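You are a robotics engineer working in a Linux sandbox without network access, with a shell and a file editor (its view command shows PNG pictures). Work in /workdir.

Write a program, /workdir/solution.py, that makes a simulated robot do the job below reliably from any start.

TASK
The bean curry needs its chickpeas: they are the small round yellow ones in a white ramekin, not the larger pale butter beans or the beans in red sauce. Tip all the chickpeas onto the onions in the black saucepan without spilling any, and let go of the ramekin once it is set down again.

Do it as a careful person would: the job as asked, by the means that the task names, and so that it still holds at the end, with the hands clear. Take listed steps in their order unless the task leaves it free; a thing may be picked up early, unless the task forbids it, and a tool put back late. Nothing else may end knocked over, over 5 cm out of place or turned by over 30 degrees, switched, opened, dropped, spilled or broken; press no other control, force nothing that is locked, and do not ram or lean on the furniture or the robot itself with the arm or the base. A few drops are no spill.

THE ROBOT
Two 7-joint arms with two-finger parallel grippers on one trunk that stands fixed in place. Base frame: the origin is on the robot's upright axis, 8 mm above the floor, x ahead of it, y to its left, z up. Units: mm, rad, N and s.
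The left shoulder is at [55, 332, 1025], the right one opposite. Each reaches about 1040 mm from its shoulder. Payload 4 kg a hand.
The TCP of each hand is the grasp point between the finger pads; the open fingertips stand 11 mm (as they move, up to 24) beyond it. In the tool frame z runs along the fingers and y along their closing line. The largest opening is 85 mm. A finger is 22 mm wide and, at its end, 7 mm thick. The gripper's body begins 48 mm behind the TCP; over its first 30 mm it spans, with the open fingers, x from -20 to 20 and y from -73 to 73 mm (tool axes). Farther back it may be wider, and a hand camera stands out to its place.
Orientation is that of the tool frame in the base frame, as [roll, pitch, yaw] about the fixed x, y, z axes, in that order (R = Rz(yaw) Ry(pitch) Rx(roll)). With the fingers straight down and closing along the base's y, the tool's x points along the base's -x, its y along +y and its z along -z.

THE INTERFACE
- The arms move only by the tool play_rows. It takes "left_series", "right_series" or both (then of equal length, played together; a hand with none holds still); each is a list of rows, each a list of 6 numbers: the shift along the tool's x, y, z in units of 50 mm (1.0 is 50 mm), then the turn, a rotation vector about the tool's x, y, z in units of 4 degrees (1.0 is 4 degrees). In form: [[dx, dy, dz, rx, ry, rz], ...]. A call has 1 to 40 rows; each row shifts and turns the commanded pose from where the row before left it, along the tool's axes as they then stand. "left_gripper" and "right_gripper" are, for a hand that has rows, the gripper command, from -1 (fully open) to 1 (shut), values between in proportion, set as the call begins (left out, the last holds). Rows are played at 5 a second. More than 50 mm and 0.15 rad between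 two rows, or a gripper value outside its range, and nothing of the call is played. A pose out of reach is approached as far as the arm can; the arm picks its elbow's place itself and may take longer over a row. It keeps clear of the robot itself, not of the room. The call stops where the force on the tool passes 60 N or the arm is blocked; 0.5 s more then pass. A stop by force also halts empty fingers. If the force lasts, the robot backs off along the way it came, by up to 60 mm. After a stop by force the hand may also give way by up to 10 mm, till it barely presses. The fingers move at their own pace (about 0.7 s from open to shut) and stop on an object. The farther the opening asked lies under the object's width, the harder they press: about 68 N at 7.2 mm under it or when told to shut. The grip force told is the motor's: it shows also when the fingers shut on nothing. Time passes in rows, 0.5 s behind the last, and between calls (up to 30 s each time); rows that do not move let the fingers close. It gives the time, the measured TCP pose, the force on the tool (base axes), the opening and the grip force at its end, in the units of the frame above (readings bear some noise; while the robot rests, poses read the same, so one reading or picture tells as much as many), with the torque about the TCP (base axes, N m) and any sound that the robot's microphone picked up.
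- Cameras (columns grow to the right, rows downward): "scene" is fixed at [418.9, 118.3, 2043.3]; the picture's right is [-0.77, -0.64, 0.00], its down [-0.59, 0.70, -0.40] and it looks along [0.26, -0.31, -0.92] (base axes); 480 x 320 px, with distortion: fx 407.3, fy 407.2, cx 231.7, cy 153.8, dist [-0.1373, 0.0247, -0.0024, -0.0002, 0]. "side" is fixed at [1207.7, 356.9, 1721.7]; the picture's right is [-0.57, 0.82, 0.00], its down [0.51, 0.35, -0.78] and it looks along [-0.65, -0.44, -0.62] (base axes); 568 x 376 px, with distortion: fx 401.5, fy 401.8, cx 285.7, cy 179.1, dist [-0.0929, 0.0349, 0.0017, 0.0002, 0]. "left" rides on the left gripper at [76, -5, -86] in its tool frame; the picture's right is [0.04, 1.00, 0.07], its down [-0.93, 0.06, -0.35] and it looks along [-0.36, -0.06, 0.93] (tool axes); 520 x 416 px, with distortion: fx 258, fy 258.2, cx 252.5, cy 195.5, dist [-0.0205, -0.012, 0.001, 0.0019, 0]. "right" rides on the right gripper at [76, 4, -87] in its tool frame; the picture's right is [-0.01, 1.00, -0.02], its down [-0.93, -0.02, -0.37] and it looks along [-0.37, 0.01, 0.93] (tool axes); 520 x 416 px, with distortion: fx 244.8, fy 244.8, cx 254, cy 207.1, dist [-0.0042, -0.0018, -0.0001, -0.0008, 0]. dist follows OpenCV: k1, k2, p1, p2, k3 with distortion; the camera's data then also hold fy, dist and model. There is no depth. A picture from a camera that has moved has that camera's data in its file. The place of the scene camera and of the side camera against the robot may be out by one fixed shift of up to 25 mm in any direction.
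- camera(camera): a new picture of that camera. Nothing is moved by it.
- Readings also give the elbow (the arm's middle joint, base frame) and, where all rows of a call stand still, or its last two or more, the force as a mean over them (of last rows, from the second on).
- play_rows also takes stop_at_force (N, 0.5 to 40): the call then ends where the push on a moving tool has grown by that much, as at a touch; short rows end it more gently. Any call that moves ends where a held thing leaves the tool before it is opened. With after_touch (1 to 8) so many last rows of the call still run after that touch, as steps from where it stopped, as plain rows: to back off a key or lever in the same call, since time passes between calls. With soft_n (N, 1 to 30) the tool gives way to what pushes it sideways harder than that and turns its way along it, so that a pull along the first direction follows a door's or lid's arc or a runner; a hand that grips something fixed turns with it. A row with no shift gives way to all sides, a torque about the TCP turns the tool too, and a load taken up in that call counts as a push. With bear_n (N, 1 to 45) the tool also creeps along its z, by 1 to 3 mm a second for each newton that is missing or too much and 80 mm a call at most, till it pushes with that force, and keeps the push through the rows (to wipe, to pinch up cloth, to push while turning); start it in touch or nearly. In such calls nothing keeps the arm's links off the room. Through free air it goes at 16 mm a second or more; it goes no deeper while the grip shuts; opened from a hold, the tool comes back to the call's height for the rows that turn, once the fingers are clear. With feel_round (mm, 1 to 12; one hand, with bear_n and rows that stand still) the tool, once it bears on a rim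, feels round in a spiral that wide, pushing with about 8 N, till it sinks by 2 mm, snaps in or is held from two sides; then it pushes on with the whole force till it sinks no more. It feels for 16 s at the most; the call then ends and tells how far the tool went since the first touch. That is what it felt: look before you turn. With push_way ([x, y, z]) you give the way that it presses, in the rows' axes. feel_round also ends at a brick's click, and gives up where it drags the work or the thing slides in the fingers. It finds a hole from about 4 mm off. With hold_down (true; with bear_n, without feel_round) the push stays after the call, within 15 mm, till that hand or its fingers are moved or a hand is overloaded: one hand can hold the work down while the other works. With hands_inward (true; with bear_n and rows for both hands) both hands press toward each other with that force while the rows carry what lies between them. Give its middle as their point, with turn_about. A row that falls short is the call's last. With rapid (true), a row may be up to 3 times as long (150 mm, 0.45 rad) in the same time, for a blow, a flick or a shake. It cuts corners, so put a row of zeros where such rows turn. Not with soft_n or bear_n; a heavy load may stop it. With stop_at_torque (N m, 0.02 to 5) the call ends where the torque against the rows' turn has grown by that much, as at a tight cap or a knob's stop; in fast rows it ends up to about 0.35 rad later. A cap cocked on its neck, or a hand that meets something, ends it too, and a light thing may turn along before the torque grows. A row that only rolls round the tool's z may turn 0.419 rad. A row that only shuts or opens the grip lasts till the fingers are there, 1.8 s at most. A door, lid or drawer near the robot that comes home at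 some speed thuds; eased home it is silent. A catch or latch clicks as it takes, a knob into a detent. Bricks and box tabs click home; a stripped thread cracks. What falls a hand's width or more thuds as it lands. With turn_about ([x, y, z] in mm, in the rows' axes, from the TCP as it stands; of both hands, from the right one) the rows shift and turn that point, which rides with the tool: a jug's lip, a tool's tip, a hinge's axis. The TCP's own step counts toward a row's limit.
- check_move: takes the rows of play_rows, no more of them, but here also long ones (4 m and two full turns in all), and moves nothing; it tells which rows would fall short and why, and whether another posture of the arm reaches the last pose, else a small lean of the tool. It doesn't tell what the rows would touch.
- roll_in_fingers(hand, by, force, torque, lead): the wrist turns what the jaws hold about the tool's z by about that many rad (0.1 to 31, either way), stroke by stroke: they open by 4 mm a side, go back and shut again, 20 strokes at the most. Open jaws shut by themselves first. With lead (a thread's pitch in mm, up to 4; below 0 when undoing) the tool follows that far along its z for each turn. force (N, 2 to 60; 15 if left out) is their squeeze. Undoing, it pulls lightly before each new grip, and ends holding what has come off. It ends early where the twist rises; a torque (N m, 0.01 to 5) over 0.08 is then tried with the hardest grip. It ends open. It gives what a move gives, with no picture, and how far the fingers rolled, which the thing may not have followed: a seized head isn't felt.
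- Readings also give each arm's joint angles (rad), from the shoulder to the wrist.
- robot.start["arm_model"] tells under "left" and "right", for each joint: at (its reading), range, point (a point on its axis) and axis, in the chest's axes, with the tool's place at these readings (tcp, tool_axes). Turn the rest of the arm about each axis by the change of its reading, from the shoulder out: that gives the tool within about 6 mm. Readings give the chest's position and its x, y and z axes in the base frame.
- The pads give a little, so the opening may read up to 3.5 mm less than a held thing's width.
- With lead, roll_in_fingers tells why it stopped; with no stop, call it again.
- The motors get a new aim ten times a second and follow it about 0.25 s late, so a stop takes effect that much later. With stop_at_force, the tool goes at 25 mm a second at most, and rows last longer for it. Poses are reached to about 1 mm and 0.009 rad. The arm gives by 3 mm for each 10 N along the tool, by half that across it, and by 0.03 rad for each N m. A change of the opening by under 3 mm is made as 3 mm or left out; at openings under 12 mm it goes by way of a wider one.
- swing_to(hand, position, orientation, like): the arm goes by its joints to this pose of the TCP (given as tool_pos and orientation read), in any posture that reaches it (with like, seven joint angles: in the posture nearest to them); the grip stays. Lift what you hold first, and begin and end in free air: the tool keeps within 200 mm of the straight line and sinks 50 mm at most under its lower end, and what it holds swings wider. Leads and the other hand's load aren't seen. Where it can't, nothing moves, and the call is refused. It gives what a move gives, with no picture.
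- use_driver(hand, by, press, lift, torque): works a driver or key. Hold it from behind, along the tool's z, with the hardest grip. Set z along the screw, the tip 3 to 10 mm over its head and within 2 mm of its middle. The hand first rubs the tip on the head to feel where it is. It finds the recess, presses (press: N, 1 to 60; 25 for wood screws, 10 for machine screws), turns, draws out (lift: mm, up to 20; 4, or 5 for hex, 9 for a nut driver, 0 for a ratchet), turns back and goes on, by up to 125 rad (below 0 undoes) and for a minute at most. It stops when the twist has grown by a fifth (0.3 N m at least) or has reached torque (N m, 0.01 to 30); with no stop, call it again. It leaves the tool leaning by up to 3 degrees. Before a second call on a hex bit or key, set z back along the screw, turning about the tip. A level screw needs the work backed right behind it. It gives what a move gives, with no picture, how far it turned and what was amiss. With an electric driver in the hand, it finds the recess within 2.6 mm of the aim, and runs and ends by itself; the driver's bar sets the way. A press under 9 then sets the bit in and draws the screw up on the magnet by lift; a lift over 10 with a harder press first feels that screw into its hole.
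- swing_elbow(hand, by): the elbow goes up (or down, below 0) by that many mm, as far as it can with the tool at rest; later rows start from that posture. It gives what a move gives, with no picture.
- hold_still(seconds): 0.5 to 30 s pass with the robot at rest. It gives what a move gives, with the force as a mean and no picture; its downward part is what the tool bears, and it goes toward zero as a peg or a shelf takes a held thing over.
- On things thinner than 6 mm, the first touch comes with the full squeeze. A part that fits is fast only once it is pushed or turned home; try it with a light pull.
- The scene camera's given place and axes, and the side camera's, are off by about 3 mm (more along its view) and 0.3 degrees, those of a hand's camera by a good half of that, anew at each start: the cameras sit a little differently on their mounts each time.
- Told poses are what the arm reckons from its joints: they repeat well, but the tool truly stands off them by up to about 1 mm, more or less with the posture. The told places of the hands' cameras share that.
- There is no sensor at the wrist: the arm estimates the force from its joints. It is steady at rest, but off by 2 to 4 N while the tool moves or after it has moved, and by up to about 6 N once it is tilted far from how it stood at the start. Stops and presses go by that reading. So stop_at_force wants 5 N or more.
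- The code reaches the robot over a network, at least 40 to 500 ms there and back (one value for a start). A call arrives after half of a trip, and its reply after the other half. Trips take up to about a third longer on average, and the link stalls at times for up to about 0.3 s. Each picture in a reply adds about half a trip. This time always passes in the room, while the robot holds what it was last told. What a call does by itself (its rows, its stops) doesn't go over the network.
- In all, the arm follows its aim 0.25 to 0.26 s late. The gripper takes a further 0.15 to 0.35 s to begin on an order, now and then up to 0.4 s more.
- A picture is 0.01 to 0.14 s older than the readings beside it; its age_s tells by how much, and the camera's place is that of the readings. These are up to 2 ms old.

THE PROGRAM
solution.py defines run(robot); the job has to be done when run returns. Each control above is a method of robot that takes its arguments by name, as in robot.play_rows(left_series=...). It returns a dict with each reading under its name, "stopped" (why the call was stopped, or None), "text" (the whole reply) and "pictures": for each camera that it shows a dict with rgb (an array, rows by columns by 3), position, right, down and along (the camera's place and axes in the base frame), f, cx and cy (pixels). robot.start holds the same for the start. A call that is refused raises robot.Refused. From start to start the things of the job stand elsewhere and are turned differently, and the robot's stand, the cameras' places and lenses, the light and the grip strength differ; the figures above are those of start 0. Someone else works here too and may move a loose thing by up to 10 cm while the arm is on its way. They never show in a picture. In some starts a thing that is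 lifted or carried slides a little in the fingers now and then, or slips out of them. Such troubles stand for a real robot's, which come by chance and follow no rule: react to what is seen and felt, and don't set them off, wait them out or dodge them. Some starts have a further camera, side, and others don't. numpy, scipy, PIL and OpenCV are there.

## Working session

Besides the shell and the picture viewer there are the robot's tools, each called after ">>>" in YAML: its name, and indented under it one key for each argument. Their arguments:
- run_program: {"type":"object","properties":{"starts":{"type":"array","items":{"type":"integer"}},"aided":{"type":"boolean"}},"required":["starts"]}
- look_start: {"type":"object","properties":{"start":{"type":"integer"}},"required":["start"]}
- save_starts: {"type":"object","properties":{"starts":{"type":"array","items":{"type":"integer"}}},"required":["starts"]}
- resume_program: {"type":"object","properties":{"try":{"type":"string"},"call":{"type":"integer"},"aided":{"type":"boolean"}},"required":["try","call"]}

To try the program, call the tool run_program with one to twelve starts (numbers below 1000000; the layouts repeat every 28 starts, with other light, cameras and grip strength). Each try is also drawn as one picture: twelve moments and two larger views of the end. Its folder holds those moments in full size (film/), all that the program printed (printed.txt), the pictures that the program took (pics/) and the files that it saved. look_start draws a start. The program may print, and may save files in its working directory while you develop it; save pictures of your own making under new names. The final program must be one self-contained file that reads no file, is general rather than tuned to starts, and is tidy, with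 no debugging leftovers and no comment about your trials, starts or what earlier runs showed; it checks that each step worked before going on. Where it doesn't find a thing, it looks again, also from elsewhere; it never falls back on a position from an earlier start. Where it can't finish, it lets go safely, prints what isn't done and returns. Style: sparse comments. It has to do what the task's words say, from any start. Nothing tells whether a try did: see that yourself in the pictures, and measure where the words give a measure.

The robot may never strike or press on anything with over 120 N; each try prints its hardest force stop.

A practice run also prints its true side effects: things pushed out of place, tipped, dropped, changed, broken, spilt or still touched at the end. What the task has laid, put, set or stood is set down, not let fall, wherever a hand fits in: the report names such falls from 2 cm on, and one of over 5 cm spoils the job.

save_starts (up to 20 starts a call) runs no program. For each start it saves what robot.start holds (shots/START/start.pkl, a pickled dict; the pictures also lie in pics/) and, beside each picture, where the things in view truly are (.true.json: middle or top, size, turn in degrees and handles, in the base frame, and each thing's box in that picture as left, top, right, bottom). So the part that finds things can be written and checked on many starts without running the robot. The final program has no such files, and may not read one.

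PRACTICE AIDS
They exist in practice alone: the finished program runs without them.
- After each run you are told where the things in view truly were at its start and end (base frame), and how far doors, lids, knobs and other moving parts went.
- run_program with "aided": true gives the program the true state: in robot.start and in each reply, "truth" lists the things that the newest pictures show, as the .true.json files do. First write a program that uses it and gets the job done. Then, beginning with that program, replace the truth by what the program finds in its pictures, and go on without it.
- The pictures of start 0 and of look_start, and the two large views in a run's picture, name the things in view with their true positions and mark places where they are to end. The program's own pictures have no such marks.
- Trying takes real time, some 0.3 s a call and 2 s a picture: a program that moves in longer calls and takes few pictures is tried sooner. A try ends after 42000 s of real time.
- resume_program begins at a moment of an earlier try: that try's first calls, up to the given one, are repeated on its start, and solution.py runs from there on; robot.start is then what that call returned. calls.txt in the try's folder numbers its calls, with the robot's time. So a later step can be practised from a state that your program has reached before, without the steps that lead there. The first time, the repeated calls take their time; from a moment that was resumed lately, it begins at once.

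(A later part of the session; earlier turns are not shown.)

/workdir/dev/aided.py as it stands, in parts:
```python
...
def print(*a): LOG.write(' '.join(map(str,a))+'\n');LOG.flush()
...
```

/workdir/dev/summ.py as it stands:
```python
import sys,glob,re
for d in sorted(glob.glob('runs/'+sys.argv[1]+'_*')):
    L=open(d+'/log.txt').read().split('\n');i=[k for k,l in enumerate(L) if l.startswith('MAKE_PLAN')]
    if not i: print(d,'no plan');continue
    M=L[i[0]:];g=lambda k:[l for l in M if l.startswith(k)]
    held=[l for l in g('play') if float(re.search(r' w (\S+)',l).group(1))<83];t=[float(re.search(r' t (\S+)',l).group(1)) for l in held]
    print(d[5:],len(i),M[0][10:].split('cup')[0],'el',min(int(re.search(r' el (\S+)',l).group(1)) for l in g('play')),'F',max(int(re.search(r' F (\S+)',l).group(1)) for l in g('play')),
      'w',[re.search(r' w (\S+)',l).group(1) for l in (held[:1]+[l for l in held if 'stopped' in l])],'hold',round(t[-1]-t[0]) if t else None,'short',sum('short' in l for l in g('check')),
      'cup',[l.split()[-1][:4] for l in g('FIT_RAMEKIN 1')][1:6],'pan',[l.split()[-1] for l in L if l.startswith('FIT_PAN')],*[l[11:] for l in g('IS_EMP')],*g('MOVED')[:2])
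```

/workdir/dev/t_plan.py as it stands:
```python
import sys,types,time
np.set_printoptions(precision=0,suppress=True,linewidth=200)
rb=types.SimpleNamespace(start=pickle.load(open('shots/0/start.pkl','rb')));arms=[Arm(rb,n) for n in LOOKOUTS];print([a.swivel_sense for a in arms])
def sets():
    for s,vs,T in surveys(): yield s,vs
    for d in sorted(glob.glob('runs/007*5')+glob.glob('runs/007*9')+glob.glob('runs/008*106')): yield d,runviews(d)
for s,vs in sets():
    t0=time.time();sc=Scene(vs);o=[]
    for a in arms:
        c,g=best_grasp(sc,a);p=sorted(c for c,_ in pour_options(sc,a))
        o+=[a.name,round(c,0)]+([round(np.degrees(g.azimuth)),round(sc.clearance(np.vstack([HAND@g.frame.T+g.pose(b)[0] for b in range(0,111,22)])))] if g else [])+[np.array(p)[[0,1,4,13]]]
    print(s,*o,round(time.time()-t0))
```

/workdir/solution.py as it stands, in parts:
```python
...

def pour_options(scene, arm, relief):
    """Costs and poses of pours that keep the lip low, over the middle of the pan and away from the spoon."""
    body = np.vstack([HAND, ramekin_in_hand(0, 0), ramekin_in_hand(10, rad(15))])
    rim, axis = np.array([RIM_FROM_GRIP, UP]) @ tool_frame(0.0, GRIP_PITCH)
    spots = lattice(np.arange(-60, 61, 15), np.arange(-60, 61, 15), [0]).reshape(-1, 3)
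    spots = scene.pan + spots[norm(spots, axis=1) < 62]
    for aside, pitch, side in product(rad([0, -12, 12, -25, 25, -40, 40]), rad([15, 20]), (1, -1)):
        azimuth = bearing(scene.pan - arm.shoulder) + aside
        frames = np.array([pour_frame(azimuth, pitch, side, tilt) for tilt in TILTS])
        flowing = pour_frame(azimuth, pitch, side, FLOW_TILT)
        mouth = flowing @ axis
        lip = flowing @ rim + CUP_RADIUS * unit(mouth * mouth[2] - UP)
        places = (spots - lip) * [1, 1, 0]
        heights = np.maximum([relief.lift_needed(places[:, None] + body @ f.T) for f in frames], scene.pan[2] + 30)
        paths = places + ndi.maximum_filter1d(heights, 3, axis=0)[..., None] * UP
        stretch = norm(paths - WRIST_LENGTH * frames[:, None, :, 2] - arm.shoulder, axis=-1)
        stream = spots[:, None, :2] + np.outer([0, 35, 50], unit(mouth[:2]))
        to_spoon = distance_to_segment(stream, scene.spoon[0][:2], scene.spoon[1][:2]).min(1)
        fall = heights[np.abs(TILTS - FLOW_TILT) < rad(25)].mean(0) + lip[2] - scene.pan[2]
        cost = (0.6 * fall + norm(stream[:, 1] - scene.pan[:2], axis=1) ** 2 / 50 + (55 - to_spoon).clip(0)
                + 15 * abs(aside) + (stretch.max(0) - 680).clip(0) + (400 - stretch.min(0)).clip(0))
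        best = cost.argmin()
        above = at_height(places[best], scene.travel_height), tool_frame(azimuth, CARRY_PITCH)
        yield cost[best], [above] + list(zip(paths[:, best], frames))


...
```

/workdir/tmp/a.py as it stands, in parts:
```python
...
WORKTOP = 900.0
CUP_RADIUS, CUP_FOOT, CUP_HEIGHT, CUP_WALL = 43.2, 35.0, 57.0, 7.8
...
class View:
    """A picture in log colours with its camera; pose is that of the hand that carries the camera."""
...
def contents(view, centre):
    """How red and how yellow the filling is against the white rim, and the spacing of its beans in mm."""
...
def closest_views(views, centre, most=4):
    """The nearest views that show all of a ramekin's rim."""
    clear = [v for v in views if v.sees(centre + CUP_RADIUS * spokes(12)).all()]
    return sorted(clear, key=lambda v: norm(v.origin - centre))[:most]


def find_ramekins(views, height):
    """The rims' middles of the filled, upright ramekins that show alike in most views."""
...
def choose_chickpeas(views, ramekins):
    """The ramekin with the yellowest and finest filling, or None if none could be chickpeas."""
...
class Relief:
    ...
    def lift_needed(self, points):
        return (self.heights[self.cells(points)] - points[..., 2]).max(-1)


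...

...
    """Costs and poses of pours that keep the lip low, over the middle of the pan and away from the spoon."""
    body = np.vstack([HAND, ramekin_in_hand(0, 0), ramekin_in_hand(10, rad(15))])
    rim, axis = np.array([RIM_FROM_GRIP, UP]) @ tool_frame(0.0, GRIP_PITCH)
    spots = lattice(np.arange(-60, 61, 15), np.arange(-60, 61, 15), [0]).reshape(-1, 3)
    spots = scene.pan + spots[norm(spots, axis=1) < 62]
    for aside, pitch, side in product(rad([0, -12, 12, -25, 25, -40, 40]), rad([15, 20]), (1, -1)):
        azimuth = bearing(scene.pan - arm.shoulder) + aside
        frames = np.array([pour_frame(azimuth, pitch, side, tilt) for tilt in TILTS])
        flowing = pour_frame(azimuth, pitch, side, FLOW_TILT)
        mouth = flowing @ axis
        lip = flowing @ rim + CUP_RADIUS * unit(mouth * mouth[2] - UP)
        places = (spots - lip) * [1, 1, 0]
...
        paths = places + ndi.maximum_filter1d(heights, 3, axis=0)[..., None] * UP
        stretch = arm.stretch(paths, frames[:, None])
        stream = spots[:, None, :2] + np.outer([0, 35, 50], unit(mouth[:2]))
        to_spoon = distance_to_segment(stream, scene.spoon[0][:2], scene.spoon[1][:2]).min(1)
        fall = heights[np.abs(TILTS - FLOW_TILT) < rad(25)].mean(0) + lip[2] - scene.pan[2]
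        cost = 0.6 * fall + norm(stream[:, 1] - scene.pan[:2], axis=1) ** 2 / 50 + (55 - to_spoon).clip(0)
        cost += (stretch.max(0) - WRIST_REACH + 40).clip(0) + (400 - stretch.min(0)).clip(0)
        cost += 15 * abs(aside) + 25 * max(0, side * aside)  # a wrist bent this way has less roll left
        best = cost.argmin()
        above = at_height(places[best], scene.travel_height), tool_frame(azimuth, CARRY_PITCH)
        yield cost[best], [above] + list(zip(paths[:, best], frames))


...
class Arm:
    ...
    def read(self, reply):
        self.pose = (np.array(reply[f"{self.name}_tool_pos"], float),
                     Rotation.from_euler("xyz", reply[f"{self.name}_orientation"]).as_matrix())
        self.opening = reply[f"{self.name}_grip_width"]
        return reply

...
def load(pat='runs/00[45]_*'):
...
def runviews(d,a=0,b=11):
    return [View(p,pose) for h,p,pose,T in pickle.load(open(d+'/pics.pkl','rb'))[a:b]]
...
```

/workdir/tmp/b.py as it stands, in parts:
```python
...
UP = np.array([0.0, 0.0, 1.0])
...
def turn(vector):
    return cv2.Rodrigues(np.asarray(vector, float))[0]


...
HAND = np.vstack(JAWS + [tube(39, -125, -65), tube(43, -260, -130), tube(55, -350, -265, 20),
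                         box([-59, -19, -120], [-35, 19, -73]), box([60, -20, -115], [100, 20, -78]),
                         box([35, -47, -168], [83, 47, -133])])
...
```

```bash
cd /workdir && python - <<'E'
s=open('src/f_plan.py').read()
s=s.replace("def pour_options(scene, arm, relief):","def pour_options(scene, arm):")
s=s.replace("""        heights = np.maximum([relief.lift_needed(places[:, None] + body @ f.T) for f in frames], scene.pan[2] + 30)
""","""        lifts = [scene.over_pan.lift_needed(places[:, None] + body @ frame.T) for frame in frames]
        heights = np.maximum(lifts, scene.pan[2] + 30)
""")
open('src/f_plan.py','w').write(s)
E
cat src/[a-h]_*.py dev/data.py dev/t_plan.py > tmp/a.py && time timeout 500 python tmp/a.py
```

```text
[np.float64(1.0), np.float64(-1.0)]
36 right 7.0 62 31 [27. 27. 38. 83.] left 20.0 29 21 [18. 18. 27. 36.] 9
39 right 8.0 45 27 [40. 47. 49. 73.] left 16.0 45 27 [28. 30. 32. 39.] 9
40 right 22.0 -4 19 [31. 38. 43. 60.] left 18.0 -4 19 [25. 27. 34. 47.] 9
42 right 13.0 -5 23 [36. 44. 46. 55.] left 12.0 -5 23 [20. 23. 30. 46.] 9
44 right 0.0 29 61 [28. 28. 30. 61.] left 3.0 7 41 [16. 16. 27. 35.] 8
45 right 4.0 22 33 [42. 48. 49. 55.] left 6.0 13 32 [25. 26. 29. 46.] 8
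46 right 2.0 13 45 [13. 15. 22. 34.] left 4.0 7 40 [52. 60. 64. 85.] 8
48 right 8.0 -14 38 [ 29.  36.  47. 101.] left 3.0 -15 37 [23. 25. 29. 37.] 8
51 right 13.0 15 56 [21. 23. 28. 35.] left 0.0 -12 61 [23. 26. 36. 54.] 8
52 right 77.0 10 9 [23. 24. 27. 48.] left 75.0 8 8 [25. 27. 34. 45.] 8
runs/007_start59 right 0.0 26 55 [16. 17. 21. 34.] left 4.0 7 41 [ 66.  67.  86. 117.] 8
runs/007_start65 right 26.0 -14 29 [21. 23. 33. 56.] left 1.0 -29 45 [31. 34. 37. 45.] 8
runs/008_start106 right 19.0 -7 26 [20. 22. 23. 45.] left 3.0 -14 35 [30. 31. 35. 40.] 8
real	1m50.051s
user	1m54.419s
sys	0m6.320s
```

```bash
cd /workdir && cat src/[a-h]_*.py dev/wrap.py > solution.py && python -c "import solution" && ls runs
```

```text
003_start3
004_start0
004_start1
005_start1
005_start10
005_start11
005_start2
005_start22
005_start3
005_start4
005_start5
005_start6
005_start7
005_start8
005_start9
006_start36
006_start39
006_start40
006_start42
006_start44
006_start45
006_start46
006_start48
006_start51
006_start52
007_start59
007_start64
007_start65
008_start100
008_start102
008_start106
008_start108
008_start92
008_start95
008_start96
```

>>> run_program:
  starts: [136,120,123,112,113,114]

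```text
start 136: the program ran to its end; ended at 120 s after 54 calls; force stops 0; side effects: none; picture: runs/009_start136/film.png
truly, at the start (base frame, mm): chickpea ramekin middle [863.0, 88.0, 928.0], turned 70.0 degrees; black saucepan middle [724.0, -227.0, 1015.0], turned -99.0 degrees; small glass bowl middle [619.0, 235.0, 917.0], turned -81.0 degrees; wooden spoon middle [718.0, -203.0, 1031.0], turned 39.0 degrees; small burner cap middle [716.0, -415.0, 923.0], turned -92.0 degrees; small burner crown middle [716.0, -415.0, 915.0], turned -92.0 degrees; baked bean ramekin middle [738.0, 283.0, 928.0], turned -87.0 degrees; kitchen scale tare button middle [488.0, 707.0, 918.0], slid to -0.0 (shut 0.0, open 2.0); large burner crown middle [724.0, -161.0, 915.0], turned -92.0 degrees; white side plate middle [670.0, 86.0, 909.0], turned -92.0 degrees; dishwasher start button middle [388.0, 603.0, 770.0], slid to -0.0 (shut 0.0, open 2.0)
truly, at the end (base frame, mm): chickpea ramekin middle [864.0, 89.0, 928.0], turned 71.0 degrees; black saucepan middle [724.0, -227.0, 1015.0], turned -99.0 degrees; small glass bowl middle [619.0, 235.0, 917.0], turned -81.0 degrees
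truly, parts that move: kitchen scale tare button slides from 0 (shut) to 2 (open) mm: -0 at the start, -0 to -0 on the way, -0 at the end; dishwasher start button slides from 0 (shut) to 2 (open) mm: -0 at the start, -0 to -0 on the way, -0 at the end; front right ring knob turns from 0 (shut) to 160 (open) degrees: 0 at the start, 0 to 0 on the way, 0 at the end; front left ring knob turns from 0 (shut) to 160 (open) degrees: 0 at the start, 0 to 0 on the way, 0 at the end; pepper mill head turns from 0 (shut) to 360 (open) degrees: -0 at the start, -0 to -0 on the way, -0 at the end; kettle lid turns from 0 (shut) to 82 (open) degrees: -0 at the start, -0 to -0 on the way, -0 at the end; kettle switch turns from 0 (shut) to 14 (open) degrees: 0 at the start, 0 to 0 on the way, 0 at the end; cutlery drawer slides from 0 (shut) to 380 (open) mm: 41 at the start, 41 to 41 on the way, 41 at the end
Done: the chickpeas are in the saucepan and the ramekin is back in its place.

start 120: the program ran to its end; ended at 123 s after 54 calls; force stops 0; side effects: none; picture: runs/009_start120/film.png
truly, at the start (base frame, mm): chickpea ramekin middle [772.0, 158.0, 929.0], turned -113.0 degrees; black saucepan middle [657.0, -199.0, 1016.0], turned 41.0 degrees; small glass bowl middle [507.0, 298.0, 918.0], turned -98.0 degrees; wooden spoon middle [646.0, -222.0, 1032.0], turned 179.0 degrees; baked bean ramekin middle [651.0, 345.0, 929.0], turned -27.0 degrees; white side plate middle [598.0, 147.0, 909.0], turned -87.0 degrees; butter bean ramekin middle [722.0, 264.0, 929.0], turned -89.0 degrees; front right ring knob middle [693.0, -491.0, 917.0], turned to 0.0 degrees (shut 0.0, open 160.0); large burner cap middle [674.0, -94.0, 925.0],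 turned 44.0 degrees; large burner crown middle [674.0, -94.0, 915.0], turned -87.0 degrees
truly, at the end (base frame, mm): chickpea ramekin middle [772.0, 158.0, 929.0], turned -113.0 degrees; black saucepan middle [657.0, -199.0, 1016.0], turned 41.0 degrees; small glass bowl middle [507.0, 298.0, 918.0], turned -98.0 degrees; baked bean ramekin middle [651.0, 345.0, 929.0], turned -27.0 degrees
truly, parts that move: front right ring knob turns from 0 (shut) to 160 (open) degrees: 0 at the start, 0 to 0 on the way, 0 at the end; pepper mill head turns from 0 (shut) to 360 (open) degrees: -0 at the start, -0 to -0 on the way, -0 at the end; front left ring knob turns from 0 (shut) to 160 (open) degrees: 0 at the start, 0 to 0 on the way, 0 at the end; back left ring knob turns from 0 (shut) to 160 (open) degrees: 0 at the start, 0 to 0 on the way, 0 at the end; kettle lid turns from 0 (shut) to 82 (open) degrees: -0 at the start, -0 to -0 on the way, -0 at the end; back right ring knob turns from 0 (shut) to 160 (open) degrees: 0 at the start, 0 to 0 on the way, 0 at the end; cutlery drawer slides from 0 (shut) to 380 (open) mm: 0 at the start, 0 to 0 on the way, 0 at the end
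Done: the chickpeas are in the saucepan and the ramekin is back in its place.

start 123: the program ran to its end; ended at 124 s after 55 calls; force stops 0; side effects: none; picture: runs/009_start123/film.png
truly, at the start (base frame, mm): chickpea ramekin middle [755.0, 217.0, 922.0], turned -176.0 degrees; black saucepan middle [673.0, -140.0, 1009.0], turned 1.0 degrees; small glass bowl middle [503.0, 314.0, 911.0], turned -122.0 degrees; wooden spoon middle [650.0, -150.0, 1025.0], turned 138.0 degrees; small burner cap middle [696.0, -320.0, 917.0], turned -84.0 degrees; small burner crown middle [696.0, -320.0, 908.0], turned -84.0 degrees; baked bean ramekin middle [622.0, 365.0, 922.0], turned -118.0 degrees; front right ring knob middle [709.0, -462.0, 911.0], turned to 0.0 degrees (shut 0.0, open 160.0); white side plate middle [573.0, 167.0, 902.0], turned -97.0 degrees; front left ring knob middle [767.0, -455.0, 911.0], turned to 0.0 degrees (shut 0.0, open 160.0); narrow pan support middle [810.0, -296.0, 916.0], turned -84.0 degrees; large burner cap middle [669.0, -66.0, 918.0], turned 47.0 degrees; large burner crown middle [669.0, -66.0, 908.0], turned -84.0 degrees; back left ring knob middle [824.0, -449.0, 911.0], turned to 0.0 degrees (shut 0.0, open 160.0); butter bean ramekin middle [728.0, 330.0, 922.0], turned -84.0 degrees
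truly, at the end (base frame, mm): chickpea ramekin middle [758.0, 217.0, 922.0], turned -169.0 degrees; black saucepan middle [673.0, -140.0, 1009.0], turned 1.0 degrees; small glass bowl middle [503.0, 314.0, 911.0], turned -122.0 degrees; baked bean ramekin middle [622.0, 365.0, 922.0], turned -118.0 degrees
truly, parts that move: front right ring knob turns from 0 (shut) to 160 (open) degrees: 0 at the start, 0 to 0 on the way, 0 at the end; front left ring knob turns from 0 (shut) to 160 (open) degrees: 0 at the start, 0 to 0 on the way, 0 at the end; back left ring knob turns from 0 (shut) to 160 (open) degrees: 0 at the start, 0 to 0 on the way, 0 at the end; pepper mill head turns from 0 (shut) to 360 (open) degrees: -0 at the start, -0 to -0 on the way, -0 at the end; kettle lid turns from 0 (shut) to 82 (open) degrees: -0 at the start, -0 to -0 on the way, -0 at the end; kettle switch turns from 0 (shut) to 14 (open) degrees: 0 at the start, 0 to 0 on the way, 0 at the end; cutlery drawer slides from 0 (shut) to 380 (open) mm: 0 at the start, 0 to 0 on the way, 0 at the end; back right ring knob turns from 0 (shut) to 160 (open) degrees: 0 at the start, 0 to 0 on the way, 0 at the end
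Done: the chickpeas are in the saucepan and the ramekin is back in its place.

start 112: the program ran to its end; ended at 126 s after 55 calls; force stops 0; side effects: none; picture: runs/009_start112/film.png
truly, at the start (base frame, mm): chickpea ramekin middle [835.0, 29.0, 921.0], turned 1.0 degrees; black saucepan middle [720.0, -269.0, 1008.0], turned 95.0 degrees; small glass bowl middle [616.0, 191.0, 910.0], turned -126.0 degrees; wooden spoon middle [731.0, -291.0, 1024.0], turned -128.0 degrees; baked bean ramekin middle [713.0, 253.0, 921.0], turned -105.0 degrees; kitchen scale tare button middle [471.0, 671.0, 911.0], slid to -0.0 (shut 0.0, open 2.0); small burner cap middle [716.0, -448.0, 916.0], turned -91.0 degrees; small burner crown middle [716.0, -448.0, 907.0], turned -91.0 degrees; large burner cap middle [721.0, -193.0, 917.0], turned 40.0 degrees; dishwasher start button middle [372.0, 565.0, 763.0], slid to -0.0 (shut 0.0, open 2.0); large burner crown middle [721.0, -193.0, 907.0], turned -91.0 degrees
truly, at the end (base frame, mm): chickpea ramekin middle [835.0, 29.0, 921.0], turned 2.0 degrees; black saucepan middle [720.0, -269.0, 1008.0], turned 95.0 degrees
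truly, parts that move: kitchen scale tare button slides from 0 (shut) to 2 (open) mm: -0 at the start, -0 to -0 on the way, -0 at the end; dishwasher start button slides from 0 (shut) to 2 (open) mm: -0 at the start, -0 to -0 on the way, -0 at the end; front right ring knob turns from 0 (shut) to 160 (open) degrees: 0 at the start, 0 to 0 on the way, 0 at the end; front left ring knob turns from 0 (shut) to 160 (open) degrees: 0 at the start, 0 to 0 on the way, 0 at the end; pepper mill head turns from 0 (shut) to 360 (open) degrees: -0 at the start, -0 to -0 on the way, -0 at the end; kettle lid turns from 0 (shut) to 82 (open) degrees: -0 at the start, -0 to -0 on the way, -0 at the end; back left ring knob turns from 0 (shut) to 160 (open) degrees: 0 at the start, 0 to 0 on the way, 0 at the end; back right ring knob turns from 0 (shut) to 160 (open) degrees: 0 at the start, 0 to 0 on the way, 0 at the end
Done: the chickpeas are in the saucepan and the ramekin is back in its place.

start 113: the program ran to its end; ended at 127 s after 54 calls; force stops 0; side effects: none; picture: runs/009_start113/film.png
truly, at the start (base frame, mm): chickpea ramekin middle [798.0, -49.0, 929.0], turned -85.0 degrees; black saucepan middle [674.0, -333.0, 1016.0], turned -37.0 degrees; wooden spoon middle [650.0, -327.0, 1032.0], turned 100.0 degrees; small glass bowl middle [605.0, 218.0, 918.0], turned -145.0 degrees; small burner cap middle [640.0, -483.0, 924.0], turned -96.0 degrees; small burner crown middle [640.0, -483.0, 915.0], turned -96.0 degrees; large burner cap middle [669.0, -230.0, 925.0], turned 35.0 degrees; large burner crown middle [669.0, -230.0, 915.0], turned -96.0 degrees; kitchen scale tare button middle [503.0, 653.0, 918.0], slid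 to -0.0 (shut 0.0, open 2.0); dishwasher start button middle [394.0, 557.0, 770.0], slid to -0.0 (shut 0.0, open 2.0); baked bean ramekin middle [731.0, 215.0, 929.0], turned -117.0 degrees; teaspoon middle [571.0, -360.0, 756.0], turned -6.0 degrees; front right ring knob middle [621.0, -625.0, 917.0], turned to 0.0 degrees (shut 0.0, open 160.0); teaspoon middle [566.0, -399.0, 756.0], turned -6.0 degrees; spoon middle [579.0, -287.0, 757.0], turned -6.0 degrees; cutlery drawer middle [626.0, -287.0, 765.0], slid to 60.1 (shut 0.0, open 380.0)
truly, at the end (base frame, mm): chickpea ramekin middle [799.0, -48.0, 929.0], turned -84.0 degrees; black saucepan middle [674.0, -333.0, 1016.0], turned -37.0 degrees; wooden spoon middle [650.0, -327.0, 1032.0], turned 100.0 degrees; small burner cap middle [640.0, -483.0, 924.0], turned -96.0 degrees; small burner crown middle [640.0, -483.0, 915.0], turned -96.0 degrees; small glass bowl middle [605.0, 218.0, 918.0], turned -145.0 degrees
truly, parts that move: kitchen scale tare button slides from 0 (shut) to 2 (open) mm: -0 at the start, -0 to -0 on the way, -0 at the end; dishwasher start button slides from 0 (shut) to 2 (open) mm: -0 at the start, -0 to -0 on the way, -0 at the end; front right ring knob turns from 0 (shut) to 160 (open) degrees: 0 at the start, 0 to 0 on the way, 0 at the end; cutlery drawer slides from 0 (shut) to 380 (open) mm: 60.1 at the start, 60.1 to 60.1 on the way, 60.1 at the end; front left ring knob turns from 0 (shut) to 160 (open) degrees: 0 at the start, 0 to 0 on the way, 0 at the end; back left ring knob turns from 0 (shut) to 160 (open) degrees: 0 at the start, 0 to 0 on the way, 0 at the end; pepper mill head turns from 0 (shut) to 360 (open) degrees: -0 at the start, -0 to -0 on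 the way, -0 at the end; kettle lid turns from 0 (shut) to 82 (open) degrees: -0 at the start, -0 to -0 on the way, -0 at the end
Done: the chickpeas are in the saucepan and the ramekin is back in its place.

start 114: the program ran to its end; ended at 134 s after 55 calls; force stops 0; side effects: none; picture: runs/009_start114/film.png
truly, at the start (base frame, mm): chickpea ramekin middle [819.0, 18.0, 928.0], turned 155.0 degrees; black saucepan middle [674.0, -295.0, 1015.0], turned 147.0 degrees; wooden spoon middle [699.0, -299.0, 1032.0], turned -75.0 degrees; small glass bowl middle [621.0, 208.0, 918.0], turned -137.0 degrees; small burner cap middle [650.0, -468.0, 923.0], turned -96.0 degrees; small burner crown middle [650.0, -468.0, 915.0], turned -96.0 degrees; large burner cap middle [677.0, -214.0, 925.0], turned 35.0 degrees; large burner crown middle [677.0, -214.0, 915.0], turned -96.0 degrees; kitchen scale tare button middle [504.0, 668.0, 918.0], slid to -0.0 (shut 0.0, open 2.0); baked bean ramekin middle [734.0, 245.0, 928.0], turned -123.0 degrees; dishwasher start button middle [396.0, 571.0, 770.0], slid to -0.0 (shut 0.0, open 2.0); front right ring knob middle [632.0, -609.0, 917.0], turned to 0.0 degrees (shut 0.0, open 160.0); teaspoon middle [564.0, -344.0, 755.0], turned -6.0 degrees; teaspoon middle [560.0, -382.0, 755.0], turned -6.0 degrees; spoon middle [571.0, -270.0, 757.0], turned -6.0 degrees; cutlery drawer middle [619.0, -270.0, 764.0], slid to 76.0 (shut 0.0, open 380.0)
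truly, at the end (base frame, mm): chickpea ramekin middle [823.0, 21.0, 928.0], turned 152.0 degrees; black saucepan middle [674.0, -295.0, 1015.0], turned 147.0 degrees; hood light button middle [548.0, -527.0, 1639.0], slid to -0.0 (shut 0.0, open 2.0); hood fan button middle [541.0, -587.0, 1639.0], slid to -0.0 (shut 0.0, open 2.0); wooden spoon middle [699.0, -299.0, 1031.0], turned -75.0 degrees; small burner cap middle [650.0, -468.0, 923.0], turned -96.0 degrees
truly, parts that move: kitchen scale tare button slides from 0 (shut) to 2 (open) mm: -0 at the start, -0 to -0 on the way, -0 at the end; dishwasher start button slides from 0 (shut) to 2 (open) mm: -0 at the start, -0 to -0 on the way, -0 at the end; front right ring knob turns from 0 (shut) to 160 (open) degrees: 0 at the start, 0 to 0 on the way, 0 at the end; cutlery drawer slides from 0 (shut) to 380 (open) mm: 76 at the start, 76 to 76 on the way, 76 at the end; hood light button slides from 0 (shut) to 2 (open) mm: -0 at the start, -0 to -0 on the way, -0 at the end; hood fan button slides from 0 (shut) to 2 (open) mm: -0 at the start, -0 to -0 on the way, -0 at the end; front left ring knob turns from 0 (shut) to 160 (open) degrees: 0 at the start, 0 to 0 on the way, 0 at the end; back left ring knob turns from 0 (shut) to 160 (open) degrees: 0 at the start, 0 to 0 on the way, 0 at the end
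Done: the chickpeas are in the saucepan and the ramekin is back in its place.
```

```bash
cd /workdir && python dev/summ.py 009; cut -c1-200 runs/009_start114/log.txt | tail -45
```

```text
009_start112 1 right az -15.0 pour az -2.0 [40.53 40.82 73.85]  el 1171 F 4 w ['79.7', '76.4'] hold 41 short 0 cup ['1.0', '1.0', '0.96', '1.0'] pan ['0.97', '0.98'] True [1.14 0.1  0.22]
009_start113 1 left az -4.0 pour az -48.0 [-43.1  -69.62  78.33]  el 1254 F 4 w ['79.2', '79.2'] hold 40 short 0 cup ['1.0', '1.0', '1.0', '1.0'] pan ['0.84', '0.41'] True [0.98 0.16 0.24]
009_start114 1 right az 17.0 pour az -1.0 [ 38.97 -41.4   67.42]  el 1284 F 5 w ['79.2', '74.3'] hold 44 short 0 cup ['1.0', '1.0', '0.93', '1.0'] pan ['0.97', '1.0'] True [1.17 0.17 0.26]
009_start120 1 left az 29.0 pour az -48.0 [55.89 -4.65 67.09]  el 1245 F 6 w ['79.2', '79.2'] hold 39 short 0 cup ['1.0', '1.0', '1.0', '1.0'] pan ['0.92', '0.96'] True [0.81 0.08 0.13]
009_start123 1 left az 16.0 pour az -42.0 [-25.44 -70.86  74.78]  el 1283 F 5 w ['79.2', '74.0'] hold 41 short 0 cup ['1.0', '1.0', '1.0', '1.0'] pan ['0.89', '0.7'] True [0.93 0.09 0.17]
009_start136 1 right az 10.0 pour az 16.0 [ 1.92 72.82 76.91]  el 1220 F 4 w ['79.7', '79.7'] hold 36 short 0 cup ['1.0', '1.0', '1.0', '1.0'] pan ['0.88', '0.99'] True [1.05 0.21 0.28]
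camera left 9
play_ left 6 t 46.7 [419.8, 381.8, 1289.8] w 85.3 F 1 el 1444 q [-1.4, -0.1, -0.3, 1.8, -1.2, 1.7, 1.8] 
camera left 10
FIT_PAN 7 [ 751.88 -342.27 1052.49] 113.7 0.97
MAKE_PLAN right az 17.0 pour az -1.0 [ 38.97 -41.4   67.42] cup [821.72  17.98 955.59] pan [ 751.88 -342.27 1052.49] 113.7
swing right 0 t 64.1 [728.7, -9.8, 1243.1] w 85.3 F 3 el 1414 q [0.9, 0.4, 0.5, 1.4, 0.2, 0.2, -0.4] 
check right 19 every row is in reach
play_ right 3 t 65.9 [728.8, -9.9, 1166.7] w 85.3 F 3 el 1402 q [0.7, 0.5, 0.3, 1.3, 0.1, 0.4, -0.3] 
camera right 11
FIT_RAMEKIN 1 [819.44  20.24 951.61] 1.0
FIT_RAMEKIN 1 [819.98  20.46 950.33] 1.0
play_ right 5 t 68.2 [726.2, -7.6, 1013.8] w 85.3 F 3 el 1369 q [0.8, 0.6, 0.4, 1.6, 0.1, 0.0, -0.4] 
camera right 12
FIT_RAMEKIN 1 [819.34  19.94 952.58] 1.0
FIT_RAMEKIN 2 [819.14  19.95 952.83] 1.0
play_ right 2 t 70.0 [761.1, 2.4, 971.3] w 85.3 F 3 el 1335 q [0.7, 0.7, 0.4, 1.5, 0.1, -0.0, -0.4] 
camera right 13
FIT_RAMEKIN 1 [820.37  20.17 951.81] 0.9310344827586207
FIT_RAMEKIN 3 [819.8   20.05 952.34] 0.9770114942528736
play_ right 9 t 73.2 [813.9, 18.1, 932.1] w 85.3 F 3 el 1288 q [0.6, 0.9, 0.3, 1.3, 0.1, 0.0, -0.4] 
play_ right 3 t 75.2 [814.0, 18.3, 933.9] w 79.2 F 5 el 1289 q [0.6, 0.9, 0.3, 1.3, 0.1, 0.0, -0.4] 
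play_ right 5 t 77.0 [812.7, 17.6, 971.9] w 79.2 F 4 el 1307 q [0.6, 0.8, 0.3, 1.3, 0.1, 0.1, -0.4] 
play_ right 10 t 79.7 [802.4, 13.5, 1187.2] w 78.4 F 3 el 1374 q [0.7, 0.6, 0.4, 1.2, 0.1, 0.2, -0.4] 
check right 13 every row is in reach
play_ right 17 t 84.3 [790.5, -383.3, 1187.1] w 78.4 F 3 el 1415 q [-0.3, 0.4, -0.2, 1.6, 0.2, 0.0, -0.1] 
camera left 14
FIT_PAN 1 [ 754.92 -344.35 1052.49] 113.7 1.0
camera right 15
play_ right 16 t 89.1 [791.6, -383.2, 1091.4] w 78.4 F 3 el 1394 q [0.0, 0.5, 0.2, 1.8, 0.5, -0.4, 0.4] 
check right 8 every row is in reach
play_ right 40 t 98.1 [788.8, -384.8, 1119.5] w 78.4 F 4 el 1392 q [0.4, 0.5, 0.7, 1.7, 0.9, -0.4, 1.4] 
play_ right 11 t 101.1 [791.2, -383.5, 1119.6] w 78.4 F 3 el 1386 q [0.4, 0.5, 0.8, 1.7, 0.9, -0.5, 1.6] 
play_ right 21 t 106.0 [790.6, -383.1, 1187.2] w 78.4 F 3 el 1415 q [-0.3, 0.4, -0.2, 1.6, 0.3, 0.0, -0.2] 
camera right 16
IS_EMPTIED True [1.17 0.17 0.26]
play_ right 14 t 110.0 [801.5, 14.1, 1188.7] w 75.6 F 3 el 1374 q [0.7, 0.6, 0.4, 1.2, 0.2, 0.2, -0.4] 
play_ right 11 t 113.0 [814.5, 18.0, 951.4] w 74.3 F 2 el 1297 q [0.6, 0.9, 0.3, 1.3, 0.1, 0.0, -0.4] 
play_ right 18 t 116.7 [815.2, 18.7, 925.8] w 74.3 F 3 el 1284 q [0.7, 0.9, 0.3, 1.3, 0.1, -0.0, -0.4] stopped in row 15 (right hand): the force on the tool changed by as much as was asked; the comman
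play_ right 3 t 118.7 [813.9, 18.5, 926.1] w 78.4 F 3 el 1285 q [0.6, 0.9, 0.3, 1.3, 0.1, -0.0, -0.4] 
play_ right 3 t 120.5 [814.0, 18.6, 925.6] w 85.3 F 2 el 1285 q [0.6, 0.9, 0.3, 1.3, 0.1, -0.0, -0.4] 
play_ right 7 t 122.7 [751.6, -0.7, 970.8] w 85.3 F 2 el 1340 q [0.7, 0.7, 0.4, 1.6, 0.1, -0.0, -0.4] 
camera right 17
play_ right 8 t 125.4 [751.0, -1.1, 1242.1] w 85.3 F 3 el 1405 q [0.8, 0.4, 0.4, 1.3, 0.1, 0.3, -0.3] 
swing right 0 t 134.2 [400.6, -499.1, 1289.7] w 85.3 F 1 el 1430 q [-2.3, 0.3, -1.3, 1.5, -0.8, 1.5, 1.6] 
FIT_RAMEKIN 1 [825.01  23.47 951.92] 1.0
```

View /workdir/runs/009_start136/film.png

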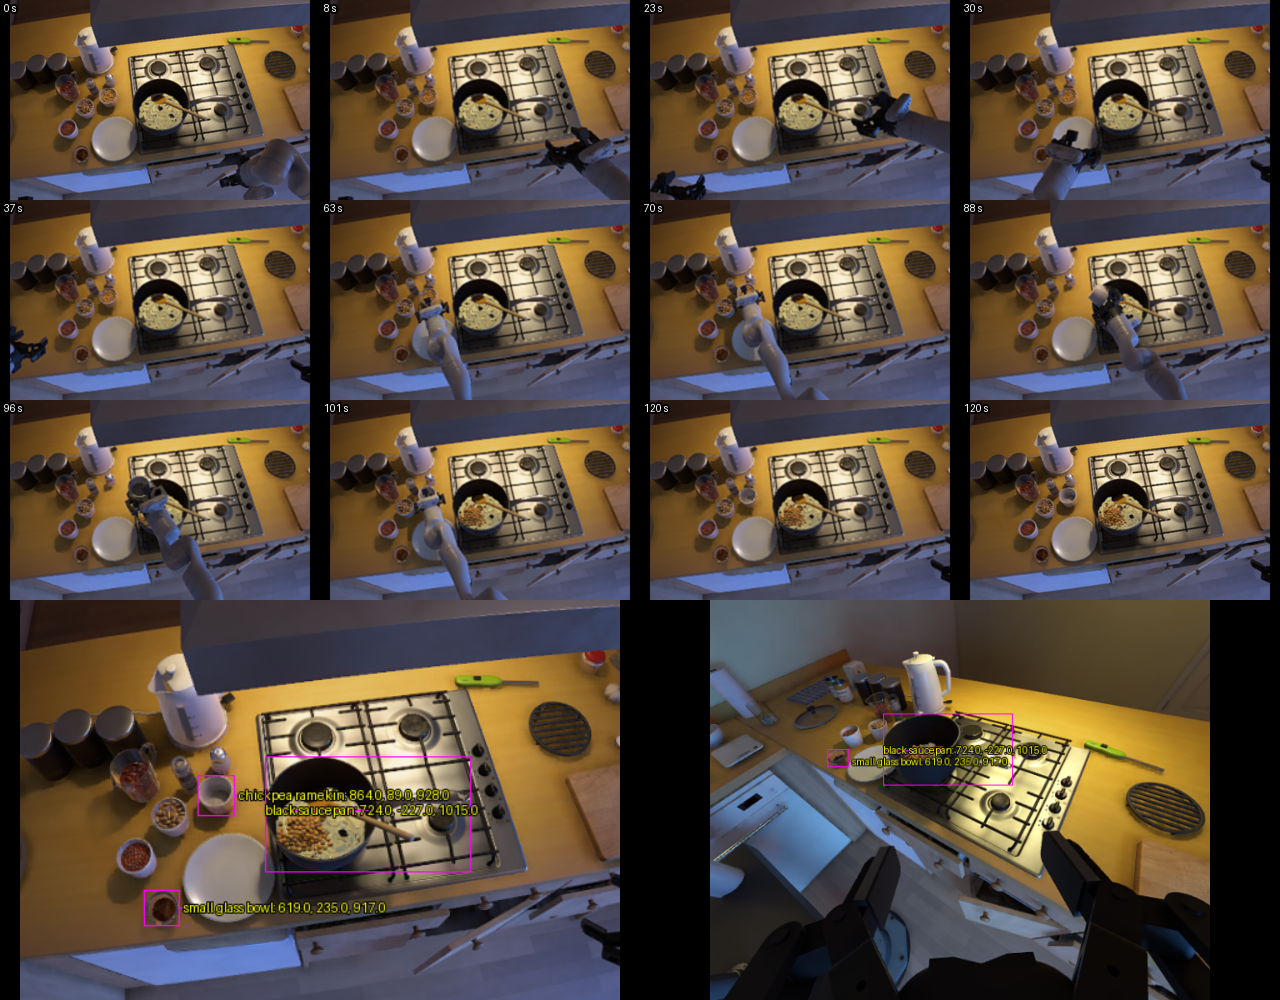

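```bash
cd /workdir && nproc && cat > dev/t_fill.py <<'E'
import sys
from multiprocessing import Pool
np.set_printoptions(precision=2,suppress=True,linewidth=200)
def one(d):
    if d.endswith('pkl'):
        P,T=pickle.load(open(d,'rb'));vs=[View(p,pose) for n,p,pose in P]
    else: vs=runviews(d)
    R=find_ramekins(vs,WORKTOP+CUP_HEIGHT);R.sort(key=lambda c:c[1]);ch=choose_chickpeas(vs,R)
    return d[5:18]+' '+' '.join(('*' if c is ch else '')+str(np.median([contents(v,c) for v in closest_views(vs,c)],0)) for c in R)
L=sum([sorted(glob.glob(a)) for a in sys.argv[1:]],[])
with Pool(4) as p:
    for l in p.imap(one,L): print(l)
E
cat src/[a-h]_*.py dev/data.py dev/t_fill.py > tmp/a.py && time timeout 550 python tmp/a.py 'runs/*/survey.pkl' 'runs/00[789]_*'
```

```text
2
006_start36/s *[ 0.14  0.53 10.47] [ 0.14  0.33 13.03] [ 0.27  0.16 23.64]
006_start39/s *[0.31 0.96 9.78] [ 0.26  0.51 12.39] [ 0.5   0.26 10.45]
006_start40/s *[0.28 0.87 9.86] [ 0.23  0.53 12.86] [0.55 0.33 8.22]
006_start42/s *[ 0.14  0.42 10.48] [ 0.13  0.27 13.12] [0.44 0.3  8.79]
006_start44/s [ 0.85  0.33 13.25] *[0.19 0.72 9.24] [ 0.17  0.39 11.95] [ 0.38  0.18 11.16]
006_start45/s *[0.2  0.65 9.43] [ 0.17  0.43 12.49] [0.46 0.42 8.53]
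006_start46/s *[ 0.1   0.67 10.32] [ 0.14  0.44 12.67] [ 0.36  0.38 10.54]
006_start48/s *[0.22 0.51 9.03] [ 0.18  0.32 12.82] [0.42 0.27 8.67]
006_start51/s *[0.21 0.3  9.61] [ 0.19  0.25 12.42] [0.49 0.27 8.51]
006_start52/s *[ 0.15  0.53 10.14] [ 0.15  0.38 13.07] [0.41 0.4  9.29]
007_start59 *[ 0.2   0.48 10.22] [ 0.2   0.36 12.1 ] [0.56 0.27 8.7 ]
007_start64 *[0.18 0.46 9.97] [ 0.17  0.29 12.26] [0.46 0.28 9.48]
007_start65 *[ 0.13  0.83 10.2 ] [ 0.11  0.51 13.16] [0.43 0.52 9.74]
008_start100 *[0.27 0.56 9.56] [ 0.22  0.29 12.15] [ 0.48  0.17 11.55]
008_start102 *[0.24 0.76 9.17] [ 0.24  0.49 11.46] [0.52 0.48 8.27]
008_start106 *[0.13 0.38 9.34] [ 0.13  0.25 12.15] [0.45 0.34 9.06]
008_start108 *[0.31 0.54 9.38] [ 0.31  0.34 12.83] [0.65 0.34 8.44]
008_start92 *[0.24 0.62 9.6 ] [ 0.25  0.39 12.05] [0.51 0.25 8.67]
008_start95 *[0.24 0.45 9.14] [ 0.19  0.27 11.27] [ 0.43  0.15 10.7 ]
008_start96 *[0.12 0.9  9.37] [ 0.12  0.58 12.48] [0.44 0.57 8.39]
009_start112 *[ 0.08  0.58 11.72] [ 0.08  0.39 12.62] [ 0.38  0.36 11.18]
009_start113 *[ 0.1   0.59 10.01] [ 0.12  0.39 12.64] [0.4  0.53 8.92]
009_start114 *[0.23 0.68 9.76] [ 0.21  0.46 11.97] [0.55 0.49 8.35] [-0.02  0.14 13.9 ]
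009_start120 *[0.22 0.46 9.62] [ 0.19  0.31 12.12] [ 0.31  0.14 14.05]
009_start123 *[0.24 0.59 9.82] [ 0.22  0.35 12.63] [ 0.42  0.12 12.78]
009_start136 *[0.2  0.65 9.91] [ 0.21  0.41 12.45] [0.53 0.42 9.07]
real	0m20.231s
user	0m39.124s
sys	0m0.730s
```

```bash
cd /workdir && cat dev/kin.py; cat > dev/t_swing.py <<'E'
import re,sys
st=pickle.load(open('shots/0/start.pkl','rb'));chest=np.array(st['chest position'])
def fk(h,q):
    m=st['arm_model'][h];R=np.eye(3);t=np.zeros(3);pts=[]
    for a,p,ax,qq in zip(m['at'],m['point'],m['axis'],q):
        p=np.array(p);pts.append(R@p+t);Rj=turn(np.array(ax)*(qq-a));t=t+R@(p-Rj@p);R=R@Rj
    F=R@np.array(m['tool_axes']).T
    return np.array(pts)+chest,R@np.array(m['tcp'])+t+chest,F
for d in sorted(glob.glob(sys.argv[1])):
    last={};o=[]
    for l in open(d+'/log.txt'):
        m=re.match(r'(swing|play_) (\w+) .* q (\[.*?\])',l)
        if not m: continue
        h=m.group(2);q=np.array(eval(m.group(3)))
        if m.group(1)=='swing':
            q0=last.get(h,np.array(st['arm_model'][h]['at']));P=[];H=[]
            for t in np.linspace(0,1,30):
                pts,tcp,F=fk(h,q0+(q-q0)*t);P.append(pts[3:]);H.append(HAND@F.T+tcp)
            P=np.vstack(P);H=np.vstack(H);A=np.vstack([P+60*UP,H]);far=A[A[:,0]>400]
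            o.append(f"{h[0]} top{far[:,2].max():.0f} low{H[H[:,0]>400][:,2].min():.0f} x{A[:,0].max():.0f}")
        last[h]=q
    print(d,o)
E
cat src/[a-h]_*.py dev/data.py dev/t_swing.py > tmp/b.py && python tmp/b.py 'runs/009*'; python - <<'E'
import json,glob
S={}
for f in glob.glob('/workdir/shots/*/pics/*.true.json'):
    T=json.load(open(f));T=T['things'] if isinstance(T,dict) and 'things' in T else T
    for t in T:
        if 'centre' in t and t['centre'][2]>1150: S.setdefault(t['name'],[]).append((t['centre'],t.get('size')))
for k,v in S.items(): print(k,len(v),v[0])
E
```

```text
def turn(w):
    return cv2.Rodrigues(np.asarray(w,float))[0]
def rotvec(R):
    return Rot.from_matrix(R).as_rotvec()
class Chain:
    def __init__(s,start,h):
        m=start['arm_model'][h];o=np.array(start['chest position'])
        s.at=np.array(m['at']);s.range=np.array(m['range']);s.point=np.array(m['point'])+o;s.axis=np.array(m['axis']);s.tcp=np.array(m['tcp'])+o;s.R0=np.array(m['tool_axes']).T
    def fk(s,q):
        R=np.eye(3);t=np.zeros(3);P=np.zeros((7,3));A=np.zeros((7,3))
        for i in range(7):
            P[i]=R@s.point[i]+t;A[i]=R@s.axis[i]
            R=R@turn(s.axis[i]*(q[i]-s.at[i]));t=P[i]-R@s.point[i]
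        return R@s.tcp+t,R@s.R0,P,A
    def step(s,q,p,R,w=np.ones(7),lam=0.02):
        for k in range(4):
            a,Q,P,A=s.fk(q);e=np.r_[(p-a)/1000,cv2.Rodrigues(R@Q.T)[0].ravel()*.3]
            if np.linalg.norm(e)<1e-3:break
            J=np.vstack([np.cross(A,a-P).T/1000,A.T*.3])
            q=q+w*(J.T@np.linalg.solve((J*w)@J.T+lam**2*np.eye(6),e))
        return q
runs/009_start112 ['r top1616 low1170 x507', 'l top1608 low1237 x500', 'r top1476 low1064 x829', 'r top1442 low1029 x864']
runs/009_start113 ['r top1596 low1241 x514', 'l top1619 low1239 x497', 'l top1451 low1071 x776', 'l top1503 low1177 x746']
runs/009_start114 ['r top1610 low1245 x498', 'l top1616 low1167 x508', 'r top1469 low1120 x777', 'r top1453 low1114 x790']
runs/009_start120 ['r top1619 low1248 x498', 'l top1599 low1243 x500', 'l top1438 low1029 x732', 'l top1512 low1160 x741']
runs/009_start123 ['r top1619 low1234 x562', 'l top1616 low1172 x500', 'l top1436 low1059 x704', 'l top1462 low1109 x714']
runs/009_start136 ['r top1596 low1245 x514', 'l top1599 low1243 x500', 'r top1488 low1128 x812', 'r top1449 low1081 x863']
```

```bash
cd /workdir && cat > dev/t_swing2.py <<'E'
import re,sys
np.set_printoptions(precision=0,suppress=True,linewidth=200)
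st=pickle.load(open('shots/0/start.pkl','rb'));chest=np.array(st['chest position'])
def fk(h,q):
    m=st['arm_model'][h];R=np.eye(3);t=np.zeros(3);pts=[]
    for a,p,ax,qq in zip(m['at'],m['point'],m['axis'],q):
        p=np.array(p);pts.append(R@p+t);Rj=turn(np.array(ax)*(qq-a));t=t+R@(p-Rj@p);R=R@Rj
    F=R@np.array(m['tool_axes']).T
    return np.array(pts)+chest,R@np.array(m['tcp'])+t+chest,F
for d in sorted(glob.glob(sys.argv[1])):
    last={};t0=0
    for l in open(d+'/log.txt'):
        m=re.match(r'(swing|play_) (\w+) \d+ t (\S+) .* q (\[.*?\])',l)
        if not m: continue
        h=m.group(2);q=np.array(eval(m.group(4)))
        if m.group(1)=='swing':
            q0=last.get(h,np.array(st['arm_model'][h]['at']));print(h,q0.round(1).tolist(),q.tolist(),round(float(m.group(3))-t0,1))
            for t in np.linspace(0,1,6):
                pts,tcp,F=fk(h,q0+(q-q0)*t);print('   el',pts[3],'wr',pts[5],'tcp',tcp)
        last[h]=q;t0=float(m.group(3))
print(st['arm_model']['right']['range'])
E
cat src/[a-h]_*.py dev/data.py dev/t_swing2.py > tmp/b.py && python tmp/b.py 'runs/009*112'; grep -n swing runs/009_start112/calls.txt | cut -c1-250; grep -h -o '"name": "[^"]*hood[^}]*' shots/*/pics/*.true.json | head -3 | cut -c1-300
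```

```text
right [-1.0, 0.4, -1.8, 1.1, 0.5, 2.1, 2.6] [-0.2, -0.3, 0.1, 1.7, -0.5, 1.0, 0.7] 6.7
   el [ 134. -470. 1415.] wr [ 358. -316. 1573.] tcp [ 362. -328. 1264.]
   el [ 120. -413. 1433.] wr [ 381. -266. 1528.] tcp [ 383. -275. 1218.]
   el [  90. -365. 1443.] wr [ 380. -256. 1497.] tcp [ 402. -246. 1188.]
   el [  46. -330. 1445.] wr [ 354. -279. 1485.] tcp [ 428. -241. 1187.]
   el [  -6. -311. 1440.] wr [ 304. -328. 1485.] tcp [ 455. -266. 1222.]
   el [ -62. -311. 1427.] wr [ 235. -396. 1480.] tcp [ 468. -330. 1287.]
left [-2.1, -0.3, -1.5, 1.1, -0.3, 2.0, -2.7] [-0.0, -0.3, -0.1, 1.7, -0.2, 0.9, 0.3] 9.4
   el [ 116.  212. 1425.] wr [ 373.  328. 1565.] tcp [ 379.  342. 1256.]
   el [  65.  200. 1425.] wr [ 336.  289. 1556.] tcp [ 399.  321. 1255.]
   el [  13.  209. 1425.] wr [ 297.  272. 1546.] tcp [ 416.  301. 1262.]
   el [ -30.  239. 1426.] wr [ 264.  273. 1531.] tcp [ 433.  282. 1271.]
   el [ -58.  284. 1426.] wr [ 245.  285. 1509.] tcp [ 450.  260. 1278.]
   el [ -65.  335. 1427.] wr [ 243.  298. 1479.] tcp [ 467.  234. 1276.]
right [-1.7, 0.1, -0.5, 1.5, -1.0, 1.7, 1.7] [1.1, 0.9, 1.0, 0.7, 0.2, 1.0, -1.0] 18.6
   el [  49. -368. 1444.] wr [ 168. -659. 1439.] tcp [ 401. -523. 1286.]
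   el [ 100. -430. 1432.] wr [ 289. -680. 1425.] tcp [ 470. -548. 1212.]
   el [ 201. -429. 1409.] wr [ 451. -620. 1400.] tcp [ 569. -533. 1127.]
   el [ 293. -341. 1375.] wr [ 589. -445. 1376.] tcp [ 681. -459. 1081.]
   el [ 310. -188. 1333.] wr [ 623. -174. 1359.] tcp [ 778. -282. 1114.]
   el [ 219.  -37. 1282.] wr [ 485.  119. 1342.] tcp [ 758.   32. 1225.]
right [1.0, 0.9, 0.9, 0.6, 0.2, 1.0, -1.0] [-2.3, 0.3, -1.3, 1.5, -0.8, 1.5, 1.6] 9.6
   el [ 246.  -54. 1282.] wr [ 509.  104. 1353.] tcp [ 784.   32. 1233.]
   el [ 343. -236. 1322.] wr [ 657. -223. 1339.] tcp [ 815. -306. 1087.]
   el [ 303. -416. 1357.] wr [ 602. -514. 1342.] tcp [ 712. -495. 1053.]
   el [ 174. -511. 1387.] wr [ 437. -683. 1367.] tcp [ 588. -579. 1118.]
   el [  41. -496. 1411.] wr [ 261. -721. 1403.] tcp [ 469. -589. 1216.]
   el [ -26. -412. 1429.] wr [ 146. -674. 1427.] tcp [ 389. -546. 1284.]
[[-3.05433, 3.05433], [-2.19911, 2.19911], [-3.05433, 3.05433], [0.03491, 2.53073], [-3.05433, 3.05433], [-2.04204, 2.04204], [-3.05433, 3.05433]]
2:2 8.1 s swing_to
4:4 19.0 s swing_to
25:25 59.1 s swing_to
55:55 126.0 s swing_to
```

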